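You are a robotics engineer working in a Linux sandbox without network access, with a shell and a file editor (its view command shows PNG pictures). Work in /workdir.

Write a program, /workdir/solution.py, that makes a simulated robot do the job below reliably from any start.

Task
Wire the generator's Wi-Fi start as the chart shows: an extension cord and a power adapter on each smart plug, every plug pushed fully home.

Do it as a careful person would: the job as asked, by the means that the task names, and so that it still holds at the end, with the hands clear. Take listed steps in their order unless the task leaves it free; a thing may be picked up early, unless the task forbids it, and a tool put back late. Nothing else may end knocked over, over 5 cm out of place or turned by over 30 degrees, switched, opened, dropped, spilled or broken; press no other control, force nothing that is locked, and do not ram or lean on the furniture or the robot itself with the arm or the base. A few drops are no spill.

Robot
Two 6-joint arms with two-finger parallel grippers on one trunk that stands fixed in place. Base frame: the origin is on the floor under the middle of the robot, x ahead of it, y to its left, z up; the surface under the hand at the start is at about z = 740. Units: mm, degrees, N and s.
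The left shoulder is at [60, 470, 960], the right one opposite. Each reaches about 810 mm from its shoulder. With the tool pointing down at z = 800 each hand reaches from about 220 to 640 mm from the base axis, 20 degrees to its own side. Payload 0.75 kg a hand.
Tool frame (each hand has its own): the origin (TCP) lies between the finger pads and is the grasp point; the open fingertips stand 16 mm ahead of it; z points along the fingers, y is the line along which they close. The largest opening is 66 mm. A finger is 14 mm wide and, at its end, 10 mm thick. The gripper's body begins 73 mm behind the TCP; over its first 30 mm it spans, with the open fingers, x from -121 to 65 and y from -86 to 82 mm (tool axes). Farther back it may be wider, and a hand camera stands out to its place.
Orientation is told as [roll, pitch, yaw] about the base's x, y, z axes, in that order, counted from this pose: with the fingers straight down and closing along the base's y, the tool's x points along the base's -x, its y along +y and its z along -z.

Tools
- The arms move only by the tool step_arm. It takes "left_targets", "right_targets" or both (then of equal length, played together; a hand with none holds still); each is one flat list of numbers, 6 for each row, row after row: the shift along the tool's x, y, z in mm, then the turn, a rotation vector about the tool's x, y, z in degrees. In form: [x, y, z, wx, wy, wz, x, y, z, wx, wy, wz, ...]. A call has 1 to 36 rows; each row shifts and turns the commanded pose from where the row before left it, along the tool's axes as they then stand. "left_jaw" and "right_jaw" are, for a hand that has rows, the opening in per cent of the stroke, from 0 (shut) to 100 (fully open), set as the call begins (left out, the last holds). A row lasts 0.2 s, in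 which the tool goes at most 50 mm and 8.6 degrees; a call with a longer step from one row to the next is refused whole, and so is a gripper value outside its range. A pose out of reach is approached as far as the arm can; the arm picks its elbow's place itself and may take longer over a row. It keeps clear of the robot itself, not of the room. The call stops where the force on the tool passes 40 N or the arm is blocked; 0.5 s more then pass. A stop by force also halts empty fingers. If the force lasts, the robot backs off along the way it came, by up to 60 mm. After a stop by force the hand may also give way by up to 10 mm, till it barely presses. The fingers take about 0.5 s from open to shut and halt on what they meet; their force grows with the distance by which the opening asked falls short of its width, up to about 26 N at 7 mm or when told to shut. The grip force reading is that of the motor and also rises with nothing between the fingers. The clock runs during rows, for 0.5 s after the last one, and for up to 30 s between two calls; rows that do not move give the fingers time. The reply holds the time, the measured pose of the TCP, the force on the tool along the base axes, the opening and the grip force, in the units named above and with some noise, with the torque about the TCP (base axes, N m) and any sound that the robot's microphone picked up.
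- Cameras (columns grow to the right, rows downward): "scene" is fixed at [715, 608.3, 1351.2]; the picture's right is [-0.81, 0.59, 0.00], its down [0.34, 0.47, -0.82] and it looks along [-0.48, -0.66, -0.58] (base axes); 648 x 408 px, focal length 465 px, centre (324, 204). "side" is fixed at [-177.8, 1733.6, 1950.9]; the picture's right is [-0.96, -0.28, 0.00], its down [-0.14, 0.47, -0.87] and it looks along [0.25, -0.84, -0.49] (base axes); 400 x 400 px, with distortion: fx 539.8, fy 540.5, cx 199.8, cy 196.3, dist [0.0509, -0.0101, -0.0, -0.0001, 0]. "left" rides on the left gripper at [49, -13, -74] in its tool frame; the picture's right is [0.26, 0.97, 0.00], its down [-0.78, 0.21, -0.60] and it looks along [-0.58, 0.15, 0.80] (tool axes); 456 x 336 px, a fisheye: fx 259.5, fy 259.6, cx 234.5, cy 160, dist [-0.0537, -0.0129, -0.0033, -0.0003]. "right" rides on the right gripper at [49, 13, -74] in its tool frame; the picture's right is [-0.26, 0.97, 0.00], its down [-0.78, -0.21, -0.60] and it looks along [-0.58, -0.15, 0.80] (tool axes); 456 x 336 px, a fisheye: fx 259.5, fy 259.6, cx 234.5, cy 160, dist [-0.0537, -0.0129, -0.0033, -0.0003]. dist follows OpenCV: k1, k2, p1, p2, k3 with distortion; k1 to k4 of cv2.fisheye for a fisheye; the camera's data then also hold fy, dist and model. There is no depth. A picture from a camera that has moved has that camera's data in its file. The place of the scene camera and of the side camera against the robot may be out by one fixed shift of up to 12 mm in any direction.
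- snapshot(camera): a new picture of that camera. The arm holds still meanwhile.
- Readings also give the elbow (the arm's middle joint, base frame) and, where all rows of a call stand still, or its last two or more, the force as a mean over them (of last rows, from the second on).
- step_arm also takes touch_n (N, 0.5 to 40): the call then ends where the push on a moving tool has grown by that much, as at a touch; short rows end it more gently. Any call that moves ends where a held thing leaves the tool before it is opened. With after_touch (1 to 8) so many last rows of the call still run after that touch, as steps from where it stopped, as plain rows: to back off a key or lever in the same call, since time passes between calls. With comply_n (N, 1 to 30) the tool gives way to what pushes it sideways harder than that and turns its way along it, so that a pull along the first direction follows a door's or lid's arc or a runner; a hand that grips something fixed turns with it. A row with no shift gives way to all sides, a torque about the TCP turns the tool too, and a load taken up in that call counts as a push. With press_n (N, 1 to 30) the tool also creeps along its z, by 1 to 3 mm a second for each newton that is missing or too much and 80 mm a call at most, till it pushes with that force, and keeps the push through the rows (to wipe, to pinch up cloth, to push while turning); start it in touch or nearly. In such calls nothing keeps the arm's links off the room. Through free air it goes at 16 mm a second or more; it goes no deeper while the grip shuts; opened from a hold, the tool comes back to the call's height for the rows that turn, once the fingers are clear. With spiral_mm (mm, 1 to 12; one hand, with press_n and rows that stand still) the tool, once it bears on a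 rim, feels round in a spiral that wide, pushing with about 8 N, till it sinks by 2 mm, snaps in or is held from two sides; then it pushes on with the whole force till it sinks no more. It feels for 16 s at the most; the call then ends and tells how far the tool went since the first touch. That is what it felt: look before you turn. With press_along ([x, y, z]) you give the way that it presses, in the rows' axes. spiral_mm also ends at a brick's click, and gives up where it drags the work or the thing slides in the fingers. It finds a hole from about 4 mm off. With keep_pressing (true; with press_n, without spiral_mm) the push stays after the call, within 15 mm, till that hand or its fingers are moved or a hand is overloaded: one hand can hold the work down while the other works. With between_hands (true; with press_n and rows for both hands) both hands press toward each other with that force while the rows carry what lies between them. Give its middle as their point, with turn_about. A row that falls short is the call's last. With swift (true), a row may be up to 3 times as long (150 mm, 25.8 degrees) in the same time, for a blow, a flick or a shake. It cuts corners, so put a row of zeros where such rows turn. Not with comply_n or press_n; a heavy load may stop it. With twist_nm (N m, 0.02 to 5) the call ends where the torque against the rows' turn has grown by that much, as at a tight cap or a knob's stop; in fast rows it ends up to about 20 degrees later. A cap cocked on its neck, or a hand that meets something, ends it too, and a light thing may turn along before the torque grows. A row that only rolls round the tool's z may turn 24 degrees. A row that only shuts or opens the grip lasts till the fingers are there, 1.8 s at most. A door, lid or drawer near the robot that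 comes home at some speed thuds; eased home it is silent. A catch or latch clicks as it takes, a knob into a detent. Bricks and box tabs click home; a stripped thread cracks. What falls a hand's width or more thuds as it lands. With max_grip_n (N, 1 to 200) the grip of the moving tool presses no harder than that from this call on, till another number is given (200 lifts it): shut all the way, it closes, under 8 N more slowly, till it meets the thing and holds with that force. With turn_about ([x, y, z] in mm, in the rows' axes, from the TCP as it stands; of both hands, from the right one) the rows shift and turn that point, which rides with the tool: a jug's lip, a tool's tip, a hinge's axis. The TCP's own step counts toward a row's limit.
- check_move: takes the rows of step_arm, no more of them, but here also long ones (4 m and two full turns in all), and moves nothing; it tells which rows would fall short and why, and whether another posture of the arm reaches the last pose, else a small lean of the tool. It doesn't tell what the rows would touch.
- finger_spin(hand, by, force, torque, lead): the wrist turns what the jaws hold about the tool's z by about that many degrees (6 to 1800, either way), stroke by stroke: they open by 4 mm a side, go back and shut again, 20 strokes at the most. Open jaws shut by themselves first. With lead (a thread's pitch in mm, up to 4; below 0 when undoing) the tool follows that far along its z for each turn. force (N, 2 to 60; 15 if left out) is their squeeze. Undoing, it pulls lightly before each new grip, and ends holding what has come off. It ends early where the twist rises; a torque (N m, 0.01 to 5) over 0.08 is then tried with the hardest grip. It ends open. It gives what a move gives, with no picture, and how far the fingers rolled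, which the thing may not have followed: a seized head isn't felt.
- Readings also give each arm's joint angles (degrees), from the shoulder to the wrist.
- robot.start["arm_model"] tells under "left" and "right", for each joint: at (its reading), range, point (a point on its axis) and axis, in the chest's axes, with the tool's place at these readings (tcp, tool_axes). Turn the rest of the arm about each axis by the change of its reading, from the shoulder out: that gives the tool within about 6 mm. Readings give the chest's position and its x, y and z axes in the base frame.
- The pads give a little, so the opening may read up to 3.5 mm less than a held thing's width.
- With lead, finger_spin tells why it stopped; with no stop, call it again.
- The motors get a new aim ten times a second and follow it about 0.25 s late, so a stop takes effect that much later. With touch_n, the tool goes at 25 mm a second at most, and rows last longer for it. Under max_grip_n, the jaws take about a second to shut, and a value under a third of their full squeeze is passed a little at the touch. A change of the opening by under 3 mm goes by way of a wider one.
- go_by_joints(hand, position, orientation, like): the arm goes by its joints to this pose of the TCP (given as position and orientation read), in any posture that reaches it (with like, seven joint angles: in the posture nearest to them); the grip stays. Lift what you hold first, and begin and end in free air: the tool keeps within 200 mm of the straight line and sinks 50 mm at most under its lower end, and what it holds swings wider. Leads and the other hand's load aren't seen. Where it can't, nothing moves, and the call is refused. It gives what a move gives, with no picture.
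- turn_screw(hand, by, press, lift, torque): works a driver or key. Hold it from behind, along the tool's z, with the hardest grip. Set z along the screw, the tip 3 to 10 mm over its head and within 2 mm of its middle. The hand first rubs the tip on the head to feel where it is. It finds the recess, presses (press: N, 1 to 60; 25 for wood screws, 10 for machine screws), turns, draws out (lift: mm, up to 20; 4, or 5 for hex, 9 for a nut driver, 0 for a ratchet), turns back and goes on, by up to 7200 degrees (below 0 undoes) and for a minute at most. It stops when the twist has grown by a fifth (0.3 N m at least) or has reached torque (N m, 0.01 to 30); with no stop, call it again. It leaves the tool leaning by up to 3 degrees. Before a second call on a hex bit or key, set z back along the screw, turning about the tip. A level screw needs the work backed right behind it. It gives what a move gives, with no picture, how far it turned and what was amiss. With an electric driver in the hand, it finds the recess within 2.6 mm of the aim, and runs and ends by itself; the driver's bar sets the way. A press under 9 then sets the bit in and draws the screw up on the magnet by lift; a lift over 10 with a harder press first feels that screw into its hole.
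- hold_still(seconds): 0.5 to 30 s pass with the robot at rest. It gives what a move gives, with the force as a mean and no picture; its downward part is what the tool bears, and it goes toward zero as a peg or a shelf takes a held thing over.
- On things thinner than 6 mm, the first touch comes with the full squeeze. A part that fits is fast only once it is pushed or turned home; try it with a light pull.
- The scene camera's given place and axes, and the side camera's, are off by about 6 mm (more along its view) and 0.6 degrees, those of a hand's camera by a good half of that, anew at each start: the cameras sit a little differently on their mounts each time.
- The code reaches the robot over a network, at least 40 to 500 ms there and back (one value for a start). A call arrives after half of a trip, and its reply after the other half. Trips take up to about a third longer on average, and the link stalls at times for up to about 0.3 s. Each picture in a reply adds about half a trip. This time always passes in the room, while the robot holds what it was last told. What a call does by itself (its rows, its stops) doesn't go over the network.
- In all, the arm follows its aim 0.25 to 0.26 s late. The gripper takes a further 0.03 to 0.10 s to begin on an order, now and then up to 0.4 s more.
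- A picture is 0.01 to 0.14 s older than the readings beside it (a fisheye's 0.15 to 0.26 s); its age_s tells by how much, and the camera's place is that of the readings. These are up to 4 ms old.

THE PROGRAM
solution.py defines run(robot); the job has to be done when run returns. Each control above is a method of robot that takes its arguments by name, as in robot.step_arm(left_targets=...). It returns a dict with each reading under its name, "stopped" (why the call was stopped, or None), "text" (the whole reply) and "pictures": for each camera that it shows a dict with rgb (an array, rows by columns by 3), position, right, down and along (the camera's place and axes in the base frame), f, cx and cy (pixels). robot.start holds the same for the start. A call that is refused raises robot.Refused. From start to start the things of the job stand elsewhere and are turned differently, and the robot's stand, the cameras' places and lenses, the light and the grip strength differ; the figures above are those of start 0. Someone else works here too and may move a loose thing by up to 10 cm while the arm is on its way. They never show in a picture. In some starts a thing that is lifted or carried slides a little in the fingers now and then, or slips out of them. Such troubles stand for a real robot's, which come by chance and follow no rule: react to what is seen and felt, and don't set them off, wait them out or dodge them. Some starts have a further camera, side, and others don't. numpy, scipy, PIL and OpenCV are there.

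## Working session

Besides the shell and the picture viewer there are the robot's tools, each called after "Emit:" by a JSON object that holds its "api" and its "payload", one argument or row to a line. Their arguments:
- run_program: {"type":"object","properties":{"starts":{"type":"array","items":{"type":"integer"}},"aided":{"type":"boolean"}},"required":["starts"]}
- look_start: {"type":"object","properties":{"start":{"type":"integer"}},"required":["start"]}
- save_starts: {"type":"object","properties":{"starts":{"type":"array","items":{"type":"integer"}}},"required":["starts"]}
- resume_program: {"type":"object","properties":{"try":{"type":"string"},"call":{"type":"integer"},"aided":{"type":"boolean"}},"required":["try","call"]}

Start 0 reads:
time: 0.0
left_position: [346.7, 69.9, 1003.5]
left_orientation: [0.6, 0.4, 0.0]
left_force: [0.4, 0.4, -0.2]
left_torque: [-0.05, -0.03, -0.03]
left_opening: 66.2
left_finger_force: 0.1
left_joint angles: [54.4, 28.4, 0.0, 60.2, 0.0, 92.2, 54.3]
left_elbow: [173.2, 312.5, 1196.4]
right_position: [423.6, -305.5, 1053.7]
right_orientation: [-0.2, 0.6, 0.1]
right_force: [0.0, -0.9, 0.6]
right_torque: [-0.01, -0.04, -0.01]
right_opening: 66.2
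right_finger_force: 0.0
right_joint angles: [24.3, 8.1, 0.0, 81.0, 0.1, 91.5, 24.2]
right_elbow: [153.1, -427.9, 1249.2]
chest position: [-0.1, -0.1, 960.0]
chest axes: [[1.0, 0.0, 0.0], [0.0, 1.0, 0.0], [0.0, 0.0, 1.0]]
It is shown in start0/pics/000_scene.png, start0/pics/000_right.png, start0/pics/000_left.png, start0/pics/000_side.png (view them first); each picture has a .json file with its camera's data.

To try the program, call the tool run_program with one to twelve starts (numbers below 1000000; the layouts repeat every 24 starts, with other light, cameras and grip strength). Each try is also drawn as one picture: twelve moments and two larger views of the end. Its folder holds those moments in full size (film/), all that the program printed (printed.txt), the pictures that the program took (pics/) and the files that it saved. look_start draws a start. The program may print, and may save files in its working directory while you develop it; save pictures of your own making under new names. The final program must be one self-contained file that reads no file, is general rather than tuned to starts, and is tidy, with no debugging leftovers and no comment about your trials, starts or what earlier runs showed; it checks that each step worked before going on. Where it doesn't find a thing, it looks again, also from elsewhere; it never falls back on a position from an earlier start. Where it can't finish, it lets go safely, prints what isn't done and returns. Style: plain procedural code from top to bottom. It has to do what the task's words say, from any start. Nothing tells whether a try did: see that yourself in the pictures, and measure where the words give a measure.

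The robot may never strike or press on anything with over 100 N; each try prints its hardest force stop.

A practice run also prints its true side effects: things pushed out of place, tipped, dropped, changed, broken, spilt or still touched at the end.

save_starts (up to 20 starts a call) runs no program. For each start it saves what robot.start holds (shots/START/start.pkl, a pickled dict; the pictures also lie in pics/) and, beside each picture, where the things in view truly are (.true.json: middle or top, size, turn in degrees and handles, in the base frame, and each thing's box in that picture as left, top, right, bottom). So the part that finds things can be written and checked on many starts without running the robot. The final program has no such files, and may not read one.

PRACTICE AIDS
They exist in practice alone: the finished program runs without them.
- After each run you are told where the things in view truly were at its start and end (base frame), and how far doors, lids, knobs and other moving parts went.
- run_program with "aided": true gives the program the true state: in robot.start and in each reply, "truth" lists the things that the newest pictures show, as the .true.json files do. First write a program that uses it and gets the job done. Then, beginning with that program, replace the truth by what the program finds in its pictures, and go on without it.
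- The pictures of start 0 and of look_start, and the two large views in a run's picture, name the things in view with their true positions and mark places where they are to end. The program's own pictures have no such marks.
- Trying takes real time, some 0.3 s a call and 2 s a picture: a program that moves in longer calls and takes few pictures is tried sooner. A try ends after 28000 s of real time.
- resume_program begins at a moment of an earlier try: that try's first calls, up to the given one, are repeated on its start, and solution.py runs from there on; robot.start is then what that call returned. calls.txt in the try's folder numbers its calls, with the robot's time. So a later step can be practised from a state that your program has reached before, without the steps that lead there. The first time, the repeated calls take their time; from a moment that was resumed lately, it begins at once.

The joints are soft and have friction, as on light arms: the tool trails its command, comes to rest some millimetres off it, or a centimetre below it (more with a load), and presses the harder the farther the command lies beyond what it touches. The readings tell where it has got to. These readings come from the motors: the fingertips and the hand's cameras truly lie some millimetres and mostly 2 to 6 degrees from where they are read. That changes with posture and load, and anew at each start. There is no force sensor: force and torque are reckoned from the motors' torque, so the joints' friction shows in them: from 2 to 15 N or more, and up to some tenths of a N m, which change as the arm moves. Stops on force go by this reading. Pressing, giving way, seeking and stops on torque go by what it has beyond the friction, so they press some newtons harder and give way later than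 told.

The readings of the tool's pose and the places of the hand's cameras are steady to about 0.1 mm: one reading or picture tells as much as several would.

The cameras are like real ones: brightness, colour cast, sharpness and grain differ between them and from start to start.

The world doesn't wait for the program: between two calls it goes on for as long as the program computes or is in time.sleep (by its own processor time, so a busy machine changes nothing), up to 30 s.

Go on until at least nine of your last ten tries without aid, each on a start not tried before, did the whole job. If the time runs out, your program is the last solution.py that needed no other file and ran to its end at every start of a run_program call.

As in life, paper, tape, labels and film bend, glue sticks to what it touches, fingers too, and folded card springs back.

```bash
cd /workdir; ls -laR . | head -50; cat start0/pics/*.json; nproc; free -g; python3 -c "import cv2,scipy,numpy;print(cv2.__version__,scipy.__version__,numpy.__version__)"
```

```text
.:
total 16
drwxr-xr-x  4 agent agent 4096 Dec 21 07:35 .
drwxr-xr-x 22 root  root  4096 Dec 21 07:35 ..
drwxr-xr-x  2 agent agent 4096 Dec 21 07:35 pics
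drwxr-xr-x  3 agent agent 4096 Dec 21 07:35 start0

./pics:
total 8
drwxr-xr-x 2 agent agent 4096 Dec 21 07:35 .
drwxr-xr-x 4 agent agent 4096 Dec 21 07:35 ..

./start0:
total 12
drwxr-xr-x 3 agent agent 4096 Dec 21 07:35 .
drwxr-xr-x 4 agent agent 4096 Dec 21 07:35 ..
drwxr-xr-x 2 agent agent 4096 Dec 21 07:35 pics

./start0/pics:
total 1124
drwxr-xr-x 2 agent agent   4096 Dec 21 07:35 .
drwxr-xr-x 3 agent agent   4096 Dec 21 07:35 ..
-rw-r--r-- 1 agent agent    274 Jan  1  1970 000_left.json
-rw-r--r-- 1 agent agent 242045 Jan  1  1970 000_left.png
-rw-r--r-- 1 agent agent    276 Jan  1  1970 000_right.json
-rw-r--r-- 1 agent agent 212729 Jan  1  1970 000_right.png
-rw-r--r-- 1 agent agent    196 Jan  1  1970 000_scene.json
-rw-r--r-- 1 agent agent 424731 Jan  1  1970 000_scene.png
-rw-r--r-- 1 agent agent    275 Jan  1  1970 000_side.json
-rw-r--r-- 1 agent agent 241117 Jan  1  1970 000_side.png
{"position": [298.9, 55.9, 1076.8], "right": [-0.2557, 0.9667, 0.0127], "down": [0.7794, 0.1984, 0.5943], "along": [0.5719, 0.1619, -0.8042], "f": 259.5, "cx": 234.5, "cy": 160.0, "fy": 259.6, "dist": [-0.0537, -0.0129, -0.0033, -0.0003], "model": "fisheye", "age_s": 0.166}{"position": [376.4, -292.6, 1127.9], "right": [0.255, 0.9669, -0.0044], "down": [0.7818, -0.2035, 0.5893], "along": [0.5689, -0.1537, -0.8079], "f": 259.5, "cx": 234.5, "cy": 160.0, "fy": 259.6, "dist": [-0.0537, -0.0129, -0.0033, -0.0003], "model": "fisheye", "age_s": 0.19}{"position": [715.0, 608.3, 1351.2], "right": [-0.8107, 0.5854, 0.0], "down": [0.3374, 0.4673, -0.8172], "along": [-0.4784, -0.6625, -0.5764], "f": 464.8, "cx": 324.0, "cy": 204.0, "age_s": 0.124}{"position": [-177.8, 1733.6, 1950.9], "right": [-0.9596, -0.2815, 0.0], "down": [-0.1373, 0.4681, -0.8729], "along": [0.2457, -0.8376, -0.4879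], "f": 539.8, "cx": 199.8, "cy": 196.3, "fy": 540.5, "dist": [0.0509, -0.0101, -0.0, -0.0001, 0], "model": "radial", "age_s": 0.11}2
               total        used        free      shared  buff/cache   available
Mem:               3           0           3           0           0           3
Swap:              0           0           0
4.12.0 1.16.1 2.3.5
```

View /workdir/start0/pics/000_scene.png

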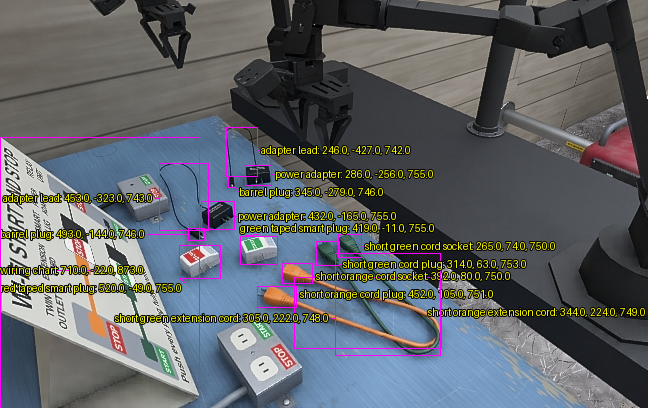

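View /workdir/start0/pics/000_right.png

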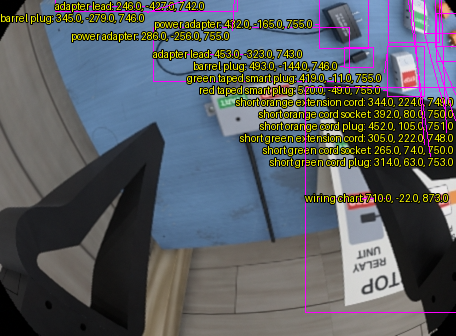

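View /workdir/start0/pics/000_left.png

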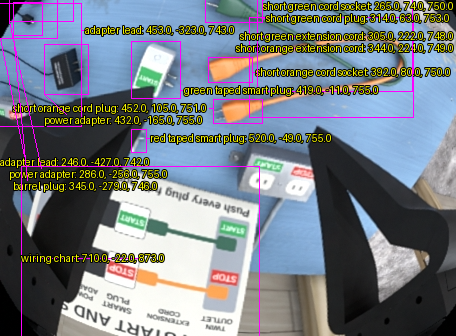

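View /workdir/start0/pics/000_side.png

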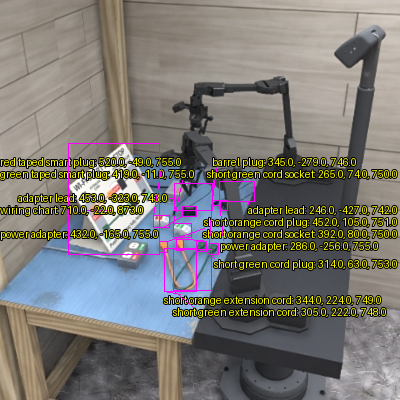

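Emit:
{"api": "save_starts", "payload": {
  "starts": [0,1,2,3,4,5,6,7,8,9,10,11,12,13,14,15,16,17,18,19]
}}

```text
shots/0: start.pkl, pics/000_scene.true.json, pics/000_right.true.json, pics/000_left.true.json, pics/000_side.true.json
shots/1: start.pkl, pics/000_scene.true.json, pics/000_right.true.json, pics/000_left.true.json, pics/000_side.true.json
shots/2: start.pkl, pics/000_scene.true.json, pics/000_right.true.json, pics/000_left.true.json, pics/000_side.true.json
shots/3: start.pkl, pics/000_scene.true.json, pics/000_right.true.json, pics/000_left.true.json, pics/000_side.true.json
shots/4: start.pkl, pics/000_scene.true.json, pics/000_right.true.json, pics/000_left.true.json, pics/000_side.true.json
shots/5: start.pkl, pics/000_scene.true.json, pics/000_right.true.json, pics/000_left.true.json, pics/000_side.true.json
shots/6: start.pkl, pics/000_scene.true.json, pics/000_right.true.json, pics/000_left.true.json, pics/000_side.true.json
shots/7: start.pkl, pics/000_scene.true.json, pics/000_right.true.json, pics/000_left.true.json, pics/000_side.true.json
shots/8: start.pkl, pics/000_scene.true.json, pics/000_right.true.json, pics/000_left.true.json, pics/000_side.true.json
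shots/9: start.pkl, pics/000_scene.true.json, pics/000_right.true.json, pics/000_left.true.json, pics/000_side.true.json
shots/10: start.pkl, pics/000_scene.true.json, pics/000_right.true.json, pics/000_left.true.json, pics/000_side.true.json
shots/11: start.pkl, pics/000_scene.true.json, pics/000_right.true.json, pics/000_left.true.json, pics/000_side.true.json
shots/12: start.pkl, pics/000_scene.true.json, pics/000_right.true.json, pics/000_left.true.json, pics/000_side.true.json
shots/13: start.pkl, pics/000_scene.true.json, pics/000_right.true.json, pics/000_left.true.json, pics/000_side.true.json
shots/14: start.pkl, pics/000_scene.true.json, pics/000_right.true.json, pics/000_left.true.json, pics/000_side.true.json
shots/15: start.pkl, pics/000_scene.true.json, pics/000_right.true.json, pics/000_left.true.json, pics/000_side.true.json
shots/16: start.pkl, pics/000_scene.true.json, pics/000_right.true.json, pics/000_left.true.json, pics/000_side.true.json
shots/17: start.pkl, pics/000_scene.true.json, pics/000_right.true.json, pics/000_left.true.json, pics/000_side.true.json
shots/18: start.pkl, pics/000_scene.true.json, pics/000_right.true.json, pics/000_left.true.json, pics/000_side.true.json
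shots/19: start.pkl, pics/000_scene.true.json, pics/000_right.true.json, pics/000_left.true.json, pics/000_side.true.json
```

Emit:
{"api": "save_starts", "payload": {
  "starts": [20,21,22,23,24,25,26,27,28,29,30,31,32,33,34,35,36,37,38,39]
}}

```text
shots/20: start.pkl, pics/000_scene.true.json, pics/000_right.true.json, pics/000_left.true.json, pics/000_side.true.json
shots/21: start.pkl, pics/000_scene.true.json, pics/000_right.true.json, pics/000_left.true.json, pics/000_side.true.json
shots/22: start.pkl, pics/000_scene.true.json, pics/000_right.true.json, pics/000_left.true.json, pics/000_side.true.json
shots/23: start.pkl, pics/000_scene.true.json, pics/000_right.true.json, pics/000_left.true.json, pics/000_side.true.json
shots/24: start.pkl, pics/000_scene.true.json, pics/000_right.true.json, pics/000_left.true.json, pics/000_side.true.json
shots/25: start.pkl, pics/000_scene.true.json, pics/000_right.true.json, pics/000_left.true.json, pics/000_side.true.json
shots/26: start.pkl, pics/000_scene.true.json, pics/000_right.true.json, pics/000_left.true.json, pics/000_side.true.json
shots/27: start.pkl, pics/000_scene.true.json, pics/000_right.true.json, pics/000_left.true.json, pics/000_side.true.json
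shots/28: start.pkl, pics/000_scene.true.json, pics/000_right.true.json, pics/000_left.true.json, pics/000_side.true.json
shots/29: start.pkl, pics/000_scene.true.json, pics/000_right.true.json, pics/000_left.true.json, pics/000_side.true.json
shots/30: start.pkl, pics/000_scene.true.json, pics/000_right.true.json, pics/000_left.true.json, pics/000_side.true.json
shots/31: start.pkl, pics/000_scene.true.json, pics/000_right.true.json, pics/000_left.true.json, pics/000_side.true.json
shots/32: start.pkl, pics/000_scene.true.json, pics/000_right.true.json, pics/000_left.true.json, pics/000_side.true.json
shots/33: start.pkl, pics/000_scene.true.json, pics/000_right.true.json, pics/000_left.true.json, pics/000_side.true.json
shots/34: start.pkl, pics/000_scene.true.json, pics/000_right.true.json, pics/000_left.true.json, pics/000_side.true.json
shots/35: start.pkl, pics/000_scene.true.json, pics/000_right.true.json, pics/000_left.true.json, pics/000_side.true.json
shots/36: start.pkl, pics/000_scene.true.json, pics/000_right.true.json, pics/000_left.true.json, pics/000_side.true.json
shots/37: start.pkl, pics/000_scene.true.json, pics/000_right.true.json, pics/000_left.true.json, pics/000_side.true.json
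shots/38: start.pkl, pics/000_scene.true.json, pics/000_right.true.json, pics/000_left.true.json, pics/000_side.true.json
shots/39: start.pkl, pics/000_scene.true.json, pics/000_right.true.json, pics/000_left.true.json, pics/000_side.true.json
```

```bash
cd /workdir; ls shots/0 shots/0/pics; cat shots/0/pics/000_scene.true.json; echo; python3 -c "
import pickle,pprint
d=pickle.load(open('shots/0/start.pkl','rb'))
for k,v in d.items():
    if k=='pictures':
        for c,p in v.items(): print(c,{a:(b if a!='rgb' else b.shape) for a,b in p.items()})
    else: print(k,repr(v))
"; pip list 2>/dev/null; which gcc g++ cc
```

```text
shots/0:
pics
start.pkl

shots/0/pics:
000_left.json
000_left.png
000_left.true.json
000_right.json
000_right.png
000_right.true.json
000_scene.json
000_scene.png
000_scene.true.json
000_side.json
000_side.png
000_side.true.json
{"time_s": 0.0, "things": [{"name": "short orange extension cord", "centre": [344.0, 224.0, 749.0], "corners": [[271.0, 299.0, 751.0], [379.0, 101.0, 750.0], [435.0, 133.0, 751.0], [314.0, 323.0, 746.0]], "top_z": 753.0, "box": [294, 277, 441, 348]}, {"name": "short orange cord socket", "centre": [392.0, 80.0, 750.0], "size": [27.0, 21.0, 52.0], "yaw": -149.0, "tilt": 91, "foot_top_z": [739.0, 761.0], "box": [282, 263, 312, 283]}, {"name": "short orange cord plug", "centre": [452.0, 105.0, 751.0], "size": [27.0, 21.0, 68.0], "yaw": -149.0, "tilt": 89, "foot_top_z": [740.0, 762.0], "box": [257, 286, 296, 307]}, {"name": "short green extension cord", "centre": [305.0, 222.0, 748.0], "corners": [[268.0, 99.0, 750.0], [319.0, 96.0, 755.0], [339.0, 320.0, 746.0], [296.0, 328.0, 753.0]], "top_z": 755.0, "box": [335, 253, 440, 355]}, {"name": "short green cord socket", "centre": [265.0, 74.0, 750.0], "size": [27.0, 21.0, 52.0],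 "yaw": 175.0, "tilt": 90, "foot_top_z": [740.0, 761.0], "box": [338, 234, 361, 257]}, {"name": "short green cord plug", "centre": [314.0, 63.0, 753.0], "size": [27.0, 21.0, 68.0], "yaw": 172.0, "tilt": 86, "foot_top_z": [739.0, 766.0], "box": [316, 241, 339, 265]}, {"name": "adapter lead", "centre": [453.0, -323.0, 743.0], "corners": [[409.0, -441.0, 741.0], [454.0, -448.0, 741.0], [499.0, -165.0, 746.0], [441.0, -194.0, 755.0]], "top_z": 756.0, "box": [159, 163, 208, 230]}, {"name": "power adapter", "centre": [432.0, -165.0, 755.0], "size": [56.0, 30.0, 63.0], "yaw": 17.0, "tilt": 90, "foot_top_z": [740.0, 770.0], "box": [201, 201, 234, 229]}, {"name": "barrel plug", "centre": [493.0, -144.0, 746.0], "size": [13.0, 13.0, 46.0], "yaw": 17.0, "tilt": 90, "foot_top_z": [740.0, 753.0], "box": [188, 228, 204, 240]}, {"name": "adapter lead", "centre": [246.0, -427.0, 742.0], "corners": [[175.0, -532.0, 737.0], [217.0, -548.0, 742.0], [337.0, -299.0, 746.0], [274.0, -283.0, 755.0]], "top_z": 756.0, "box": [226, 127, 257, 176]}, {"name": "power adapter", "centre": [286.0, -256.0, 755.0], "size": [56.0, 30.0, 63.0], "yaw": -24.0, "tilt": 90, "foot_top_z": [740.0, 770.0], "box": [245, 165, 271, 185]}, {"name": "barrel plug", "centre": [345.0, -279.0, 746.0], "size": [13.0, 13.0, 46.0], "yaw": -24.0, "tilt": 90, "foot_top_z": [740.0, 753.0], "box": [228, 176, 235, 187]}, {"name": "green taped smart plug", "centre": [419.0, -11.0, 755.0], "size": [62.0, 31.0, 52.0], "yaw": 168.0, "tilt": 90, "foot_top_z": [740.0, 771.0], "box": [240, 236, 277, 264]}, {"name": "red taped smart plug", "centre": [520.0, -49.0, 755.0], "size": [62.0, 31.0, 52.0], "yaw": -172.0, "tilt": 90, "foot_top_z": [740.0, 771.0], "box": [179, 245, 220, 278]}, {"name": "wiring chart", "centre": [710.0, -22.0, 873.0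], "size": [420.0, 193.0, 265.0], "yaw": -95.0, "tilt": 0, "foot_top_z": [740.0, 1005.0], "box": [0, 137, 199, 408]}]}
stopped None
text 'time: 0.0\nleft_position: [346.7, 69.9, 1003.5]\nleft_orientation: [0.6, 0.4, 0.0]\nleft_force: [0.4, 0.4, -0.2]\nleft_torque: [-0.05, -0.03, -0.03]\nleft_opening: 66.2\nleft_finger_force: 0.1\nleft_joint angles: [54.4, 28.4, 0.0, 60.2, 0.0, 92.2, 54.3]\nleft_elbow: [173.2, 312.5, 1196.4]\nright_position: [423.6, -305.5, 1053.7]\nright_orientation: [-0.2, 0.6, 0.1]\nright_force: [0.0, -0.9, 0.6]\nright_torque: [-0.01, -0.04, -0.01]\nright_opening: 66.2\nright_finger_force: 0.0\nright_joint angles: [24.3, 8.1, 0.0, 81.0, 0.1, 91.5, 24.2]\nright_elbow: [153.1, -427.9, 1249.2]\nchest position: [-0.1, -0.1, 960.0]\nchest axes: [[1.0, 0.0, 0.0], [0.0, 1.0, 0.0], [0.0, 0.0, 1.0]]'
time 0.0
left_position [346.7, 69.9, 1003.5]
left_orientation [0.6, 0.4, 0.0]
left_force [0.4, 0.4, -0.2]
left_torque [-0.05, -0.03, -0.03]
left_opening 66.2
left_finger_force 0.1
left_joint angles [54.4, 28.4, 0.0, 60.2, 0.0, 92.2, 54.3]
left_elbow [173.2, 312.5, 1196.4]
right_position [423.6, -305.5, 1053.7]
right_orientation [-0.2, 0.6, 0.1]
right_force [0.0, -0.9, 0.6]
right_torque [-0.01, -0.04, -0.01]
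right_opening 66.2
right_finger_force 0.0
right_joint angles [24.3, 8.1, 0.0, 81.0, 0.1, 91.5, 24.2]
right_elbow [153.1, -427.9, 1249.2]
chest position [-0.1, -0.1, 960.0]
chest axes [[1.0, 0.0, 0.0], [0.0, 1.0, 0.0], [0.0, 0.0, 1.0]]
scene {'position': array([ 715. ,  608.3, 1351.2]), 'right': array([-0.8107,  0.5854,  0.    ]), 'down': array([ 0.3374,  0.4673, -0.8172]), 'along': array([-0.4784, -0.6625, -0.5764]), 'f': 464.8, 'cx': 324.0, 'cy': 204.0, 'age_s': 0.124, 'rgb': (408, 648, 3)}
right {'position': array([ 376.4, -292.6, 1127.9]), 'right': array([ 0.255 ,  0.9669, -0.0044]), 'down': array([ 0.7818, -0.2035,  0.5893]), 'along': array([ 0.5689, -0.1537, -0.8079]), 'f': 259.5, 'cx': 234.5, 'cy': 160.0, 'fy': 259.6, 'dist': array([-0.0537, -0.0129, -0.0033, -0.0003]), 'model': 'fisheye', 'age_s': 0.19, 'rgb': (336, 456, 3)}
left {'position': array([ 298.9,   55.9, 1076.8]), 'right': array([-0.2557,  0.9667,  0.0127]), 'down': array([0.7794, 0.1984, 0.5943]), 'along': array([ 0.5719,  0.1619, -0.8042]), 'f': 259.5, 'cx': 234.5, 'cy': 160.0, 'fy': 259.6, 'dist': array([-0.0537, -0.0129, -0.0033, -0.0003]), 'model': 'fisheye', 'age_s': 0.166, 'rgb': (336, 456, 3)}
side {'position': array([-177.8, 1733.6, 1950.9]), 'right': array([-0.9596, -0.2815,  0.    ]), 'down': array([-0.1373,  0.4681, -0.8729]), 'along': array([ 0.2457, -0.8376, -0.4879]), 'f': 539.8, 'cx': 199.8, 'cy': 196.3, 'fy': 540.5, 'dist': array([ 0.0509, -0.0101, -0.    , -0.0001,  0.    ]), 'model': 'radial', 'age_s': 0.11, 'rgb': (400, 400, 3)}
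arm_model {'left': {'at': [54.4, 28.36, 0.0, 60.2, -0.03, 92.18, 54.35], 'range': [[-175.0, 175.0], [-104.0, 70.0], [0.0, 0.0], [2.0, 178.0], [-175.0, 175.0], [-105.0, 126.0], [-175.0, 175.0]], 'point': [[60.0, 470.0, -48.1], [60.0, 470.0, 0.0], [60.0, 470.0, 0.0], [173.4, 311.5, 235.7], [289.8, 148.9, 240.7], [348.0, 67.7, 243.2], [347.3, 68.8, 138.5]], 'axis': [[0.0, 0.0, -1.0], [0.8131, 0.5821, 0.0], [0.0, 0.0, 0.0], [0.8131, 0.5821, 0.0], [-0.5819, 0.8129, -0.0251], [0.8131, 0.5821, 0.0005], [0.0071, -0.0107, 0.9999]], 'slides': [False, False, False, False, False, False, False], 'tcp': [346.7, 69.8, 43.5], 'tool_axes': [[-1.0, 0.0001, 0.0063], [0.0002, 0.9999, 0.0107], [-0.0063, 0.0107, -0.9999]]}, 'right': {'at': [24.27, 8.1, 0.0, 80.99, 0.11, 91.53, 24.17], 'range': [[-175.0, 175.0], [-104.0, 70.0], [0.0, 0.0], [2.0, 178.0], [-175.0, 175.0], [-105.0, 126.0], [-175.0, 175.0]], 'point': [[60.0, -470.0, -48.0], [60.0, -470.0, 0.0], [60.0, -470.0, 0.0], [152.3, -428.4, 288.6], [334.6, -346.2, 291.8], [425.7, -305.1, 293.4], [424.6, -305.4, 188.6]], 'axis': [[0.0, 0.0, 1.0], [-0.4111, 0.9116, 0.0], [0.0, 0.0, 0.0], [-0.4111, 0.9116, 0.0], [0.9115, 0.411, 0.0159], [-0.4111, 0.9116, 0.002], [-0.0107, -0.0027, -0.9999]], 'slides': [False, False, False, False, False, False, False], 'tcp': [423.7, -305.6, 93.6], 'tool_axes': [[-1.0, -0.0011, 0.0099], [-0.0011, 1.0, -0.0027], [-0.0099, -0.0027, -0.9999]]}}which: no gcc in (/usr/local/sbin:/usr/local/bin:/usr/sbin:/usr/bin:/sbin:/bin)
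which: no g++ in (/usr/local/sbin:/usr/local/bin:/usr/sbin:/usr/bin:/sbin:/bin)
which: no cc in (/usr/local/sbin:/usr/local/bin:/usr/sbin:/usr/bin:/sbin:/bin)
```

```bash
cd /workdir; python3 -m pip list 2>/dev/null; python3 -V; ls $(python3 -c "import numpy,os;print(os.path.dirname(os.path.dirname(numpy.__file__)))"); mkdir -p v; cat > up.py <<'E'
import sys,cv2
# up.py file scale [x0 y0 x1 y1]
im=cv2.imread(sys.argv[1]); s=float(sys.argv[2])
if len(sys.argv)>3:
    x0,y0,x1,y1=map(int,sys.argv[3:7]); im=im[y0:y1,x0:x1]
cv2.imwrite('v/up.png',cv2.resize(im,None,fx=s,fy=s,interpolation=cv2.INTER_CUBIC))
E
python3 up.py shots/0/pics/000_scene.png 3.2 0 110 460 408; cp v/up.png v/a.png; python3 up.py shots/0/pics/000_left.png 3
```

```text
Python 3.13.15
OpenGL
PIL
__pycache__
absl
absl_py-2.2.2.dist-info
etils
etils-1.12.0.dist-info
fsspec
fsspec-2024.12.0.dist-info
glfw
glfw-2.10.0.dist-info
importlib_resources
importlib_resources-6.4.4.dist-info
mujoco
mujoco-3.10.0.dist-info
mujoco.libs
numpy
numpy-2.3.5.dist-info
numpy.libs
pillow-12.3.0.dist-info
pillow.libs
pyopengl-3.1.10.dist-info
scipy
scipy-1.16.1.dist-info
scipy.libs
typing_extensions-4.15.0.dist-info
typing_extensions.py
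zipp
zipp-3.21.0.dist-info
```

View /workdir/v/a.png

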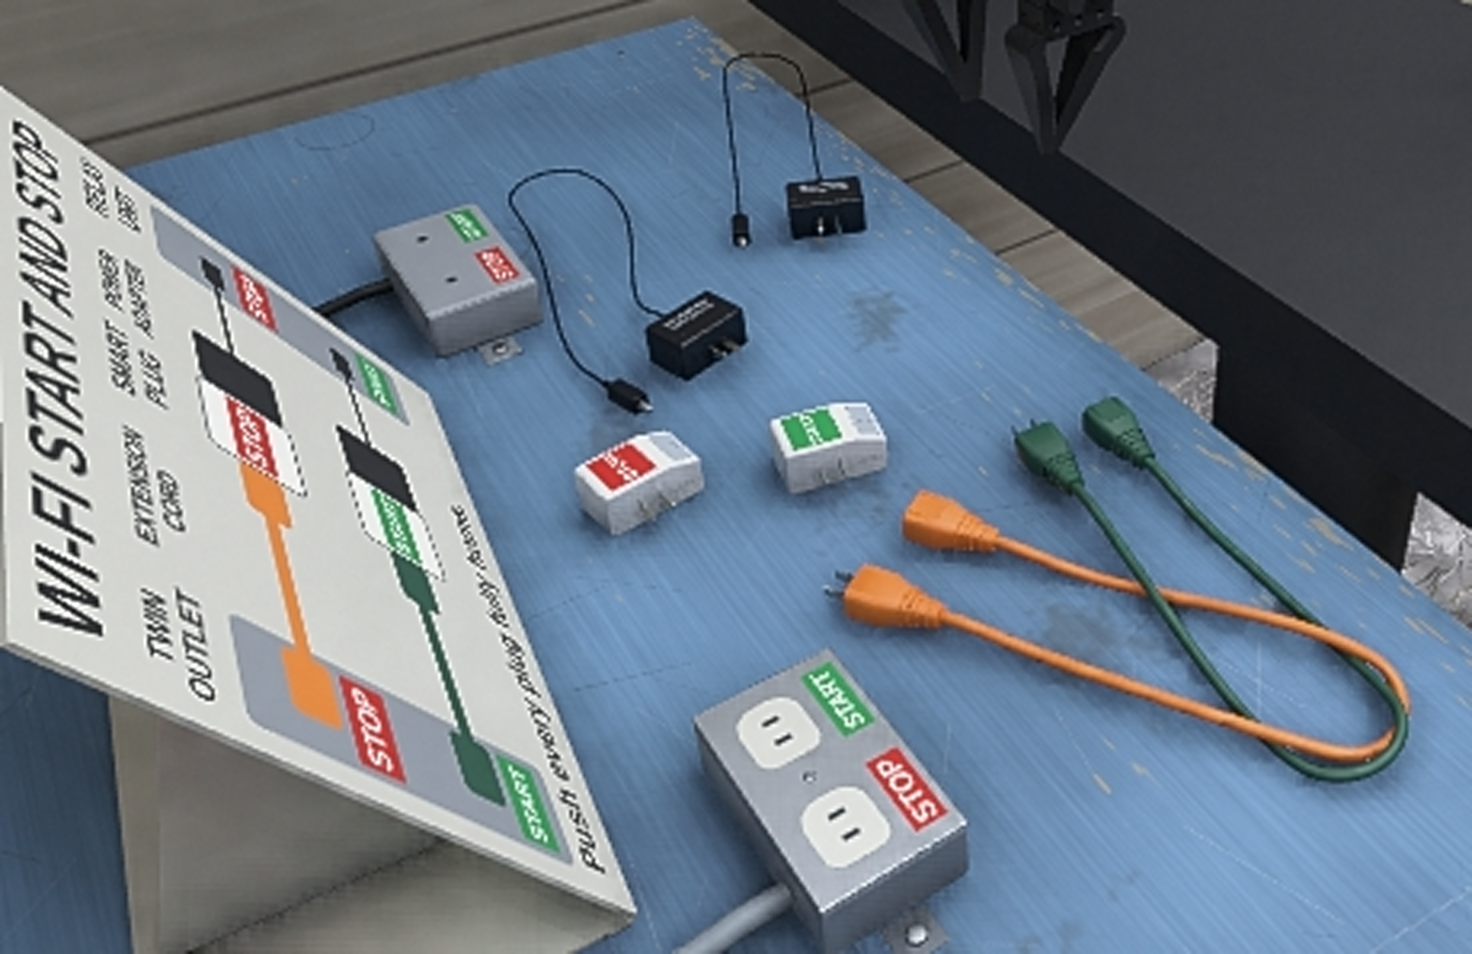

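View /workdir/v/up.png

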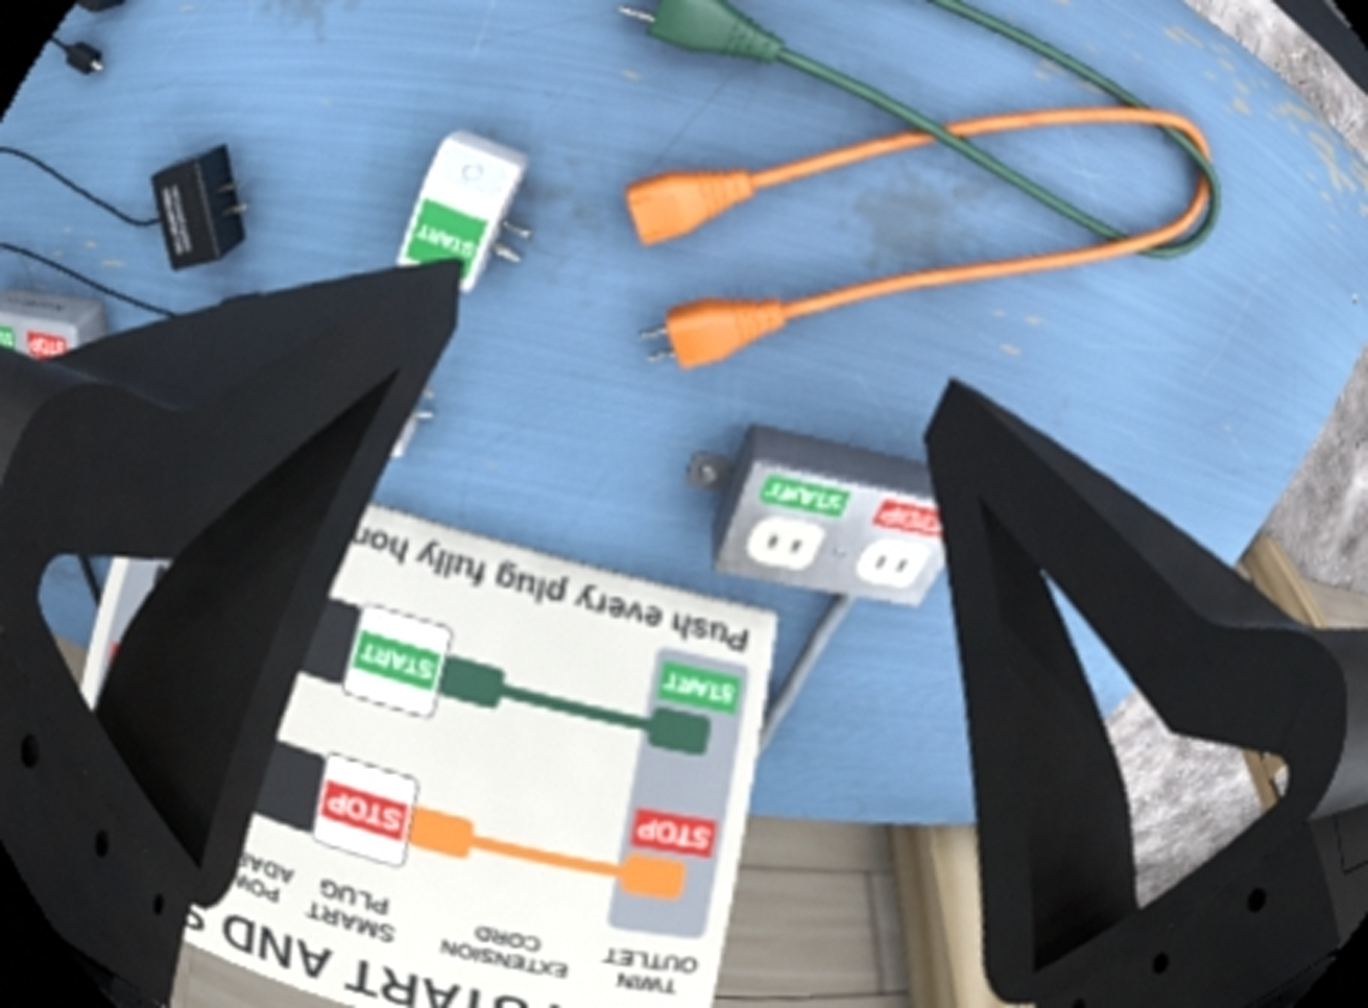

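```bash
cd /workdir; cat > mont.py <<'E'
import sys,cv2,numpy as np
def mont(ims,cols,out,s=1.0,labels=None):
    ims=[cv2.imread(i) if isinstance(i,str) else i for i in ims]
    ims=[cv2.resize(i,None,fx=s,fy=s,interpolation=cv2.INTER_CUBIC) if s!=1 else i.copy() for i in ims]
    h=max(i.shape[0] for i in ims);w=max(i.shape[1] for i in ims)
    rows=(len(ims)+cols-1)//cols
    M=np.zeros((rows*h,cols*w,3),np.uint8)
    for k,i in enumerate(ims):
        if labels: cv2.putText(i,str(labels[k]),(5,18),0,0.55,(0,255,255),1,cv2.LINE_AA)
        M[k//cols*h:k//cols*h+i.shape[0],k%cols*w:k%cols*w+i.shape[1]]=i
    cv2.imwrite(out,M)
if __name__=='__main__':
    f=sys.argv[4:]
    mont(f,int(sys.argv[2]),sys.argv[1],float(sys.argv[3]),[x.split('/')[-1][:-4] for x in f])
E
python3 -c "
from mont import *
mont([f'shots/{i}/pics/000_scene.png' for i in range(12)],3,'v/a.png',1,list(range(12)))
mont([f'shots/{i}/pics/000_scene.png' for i in range(12,24)],3,'v/b.png',1,list(range(12,24)))
"

```

```text
(no output)
```

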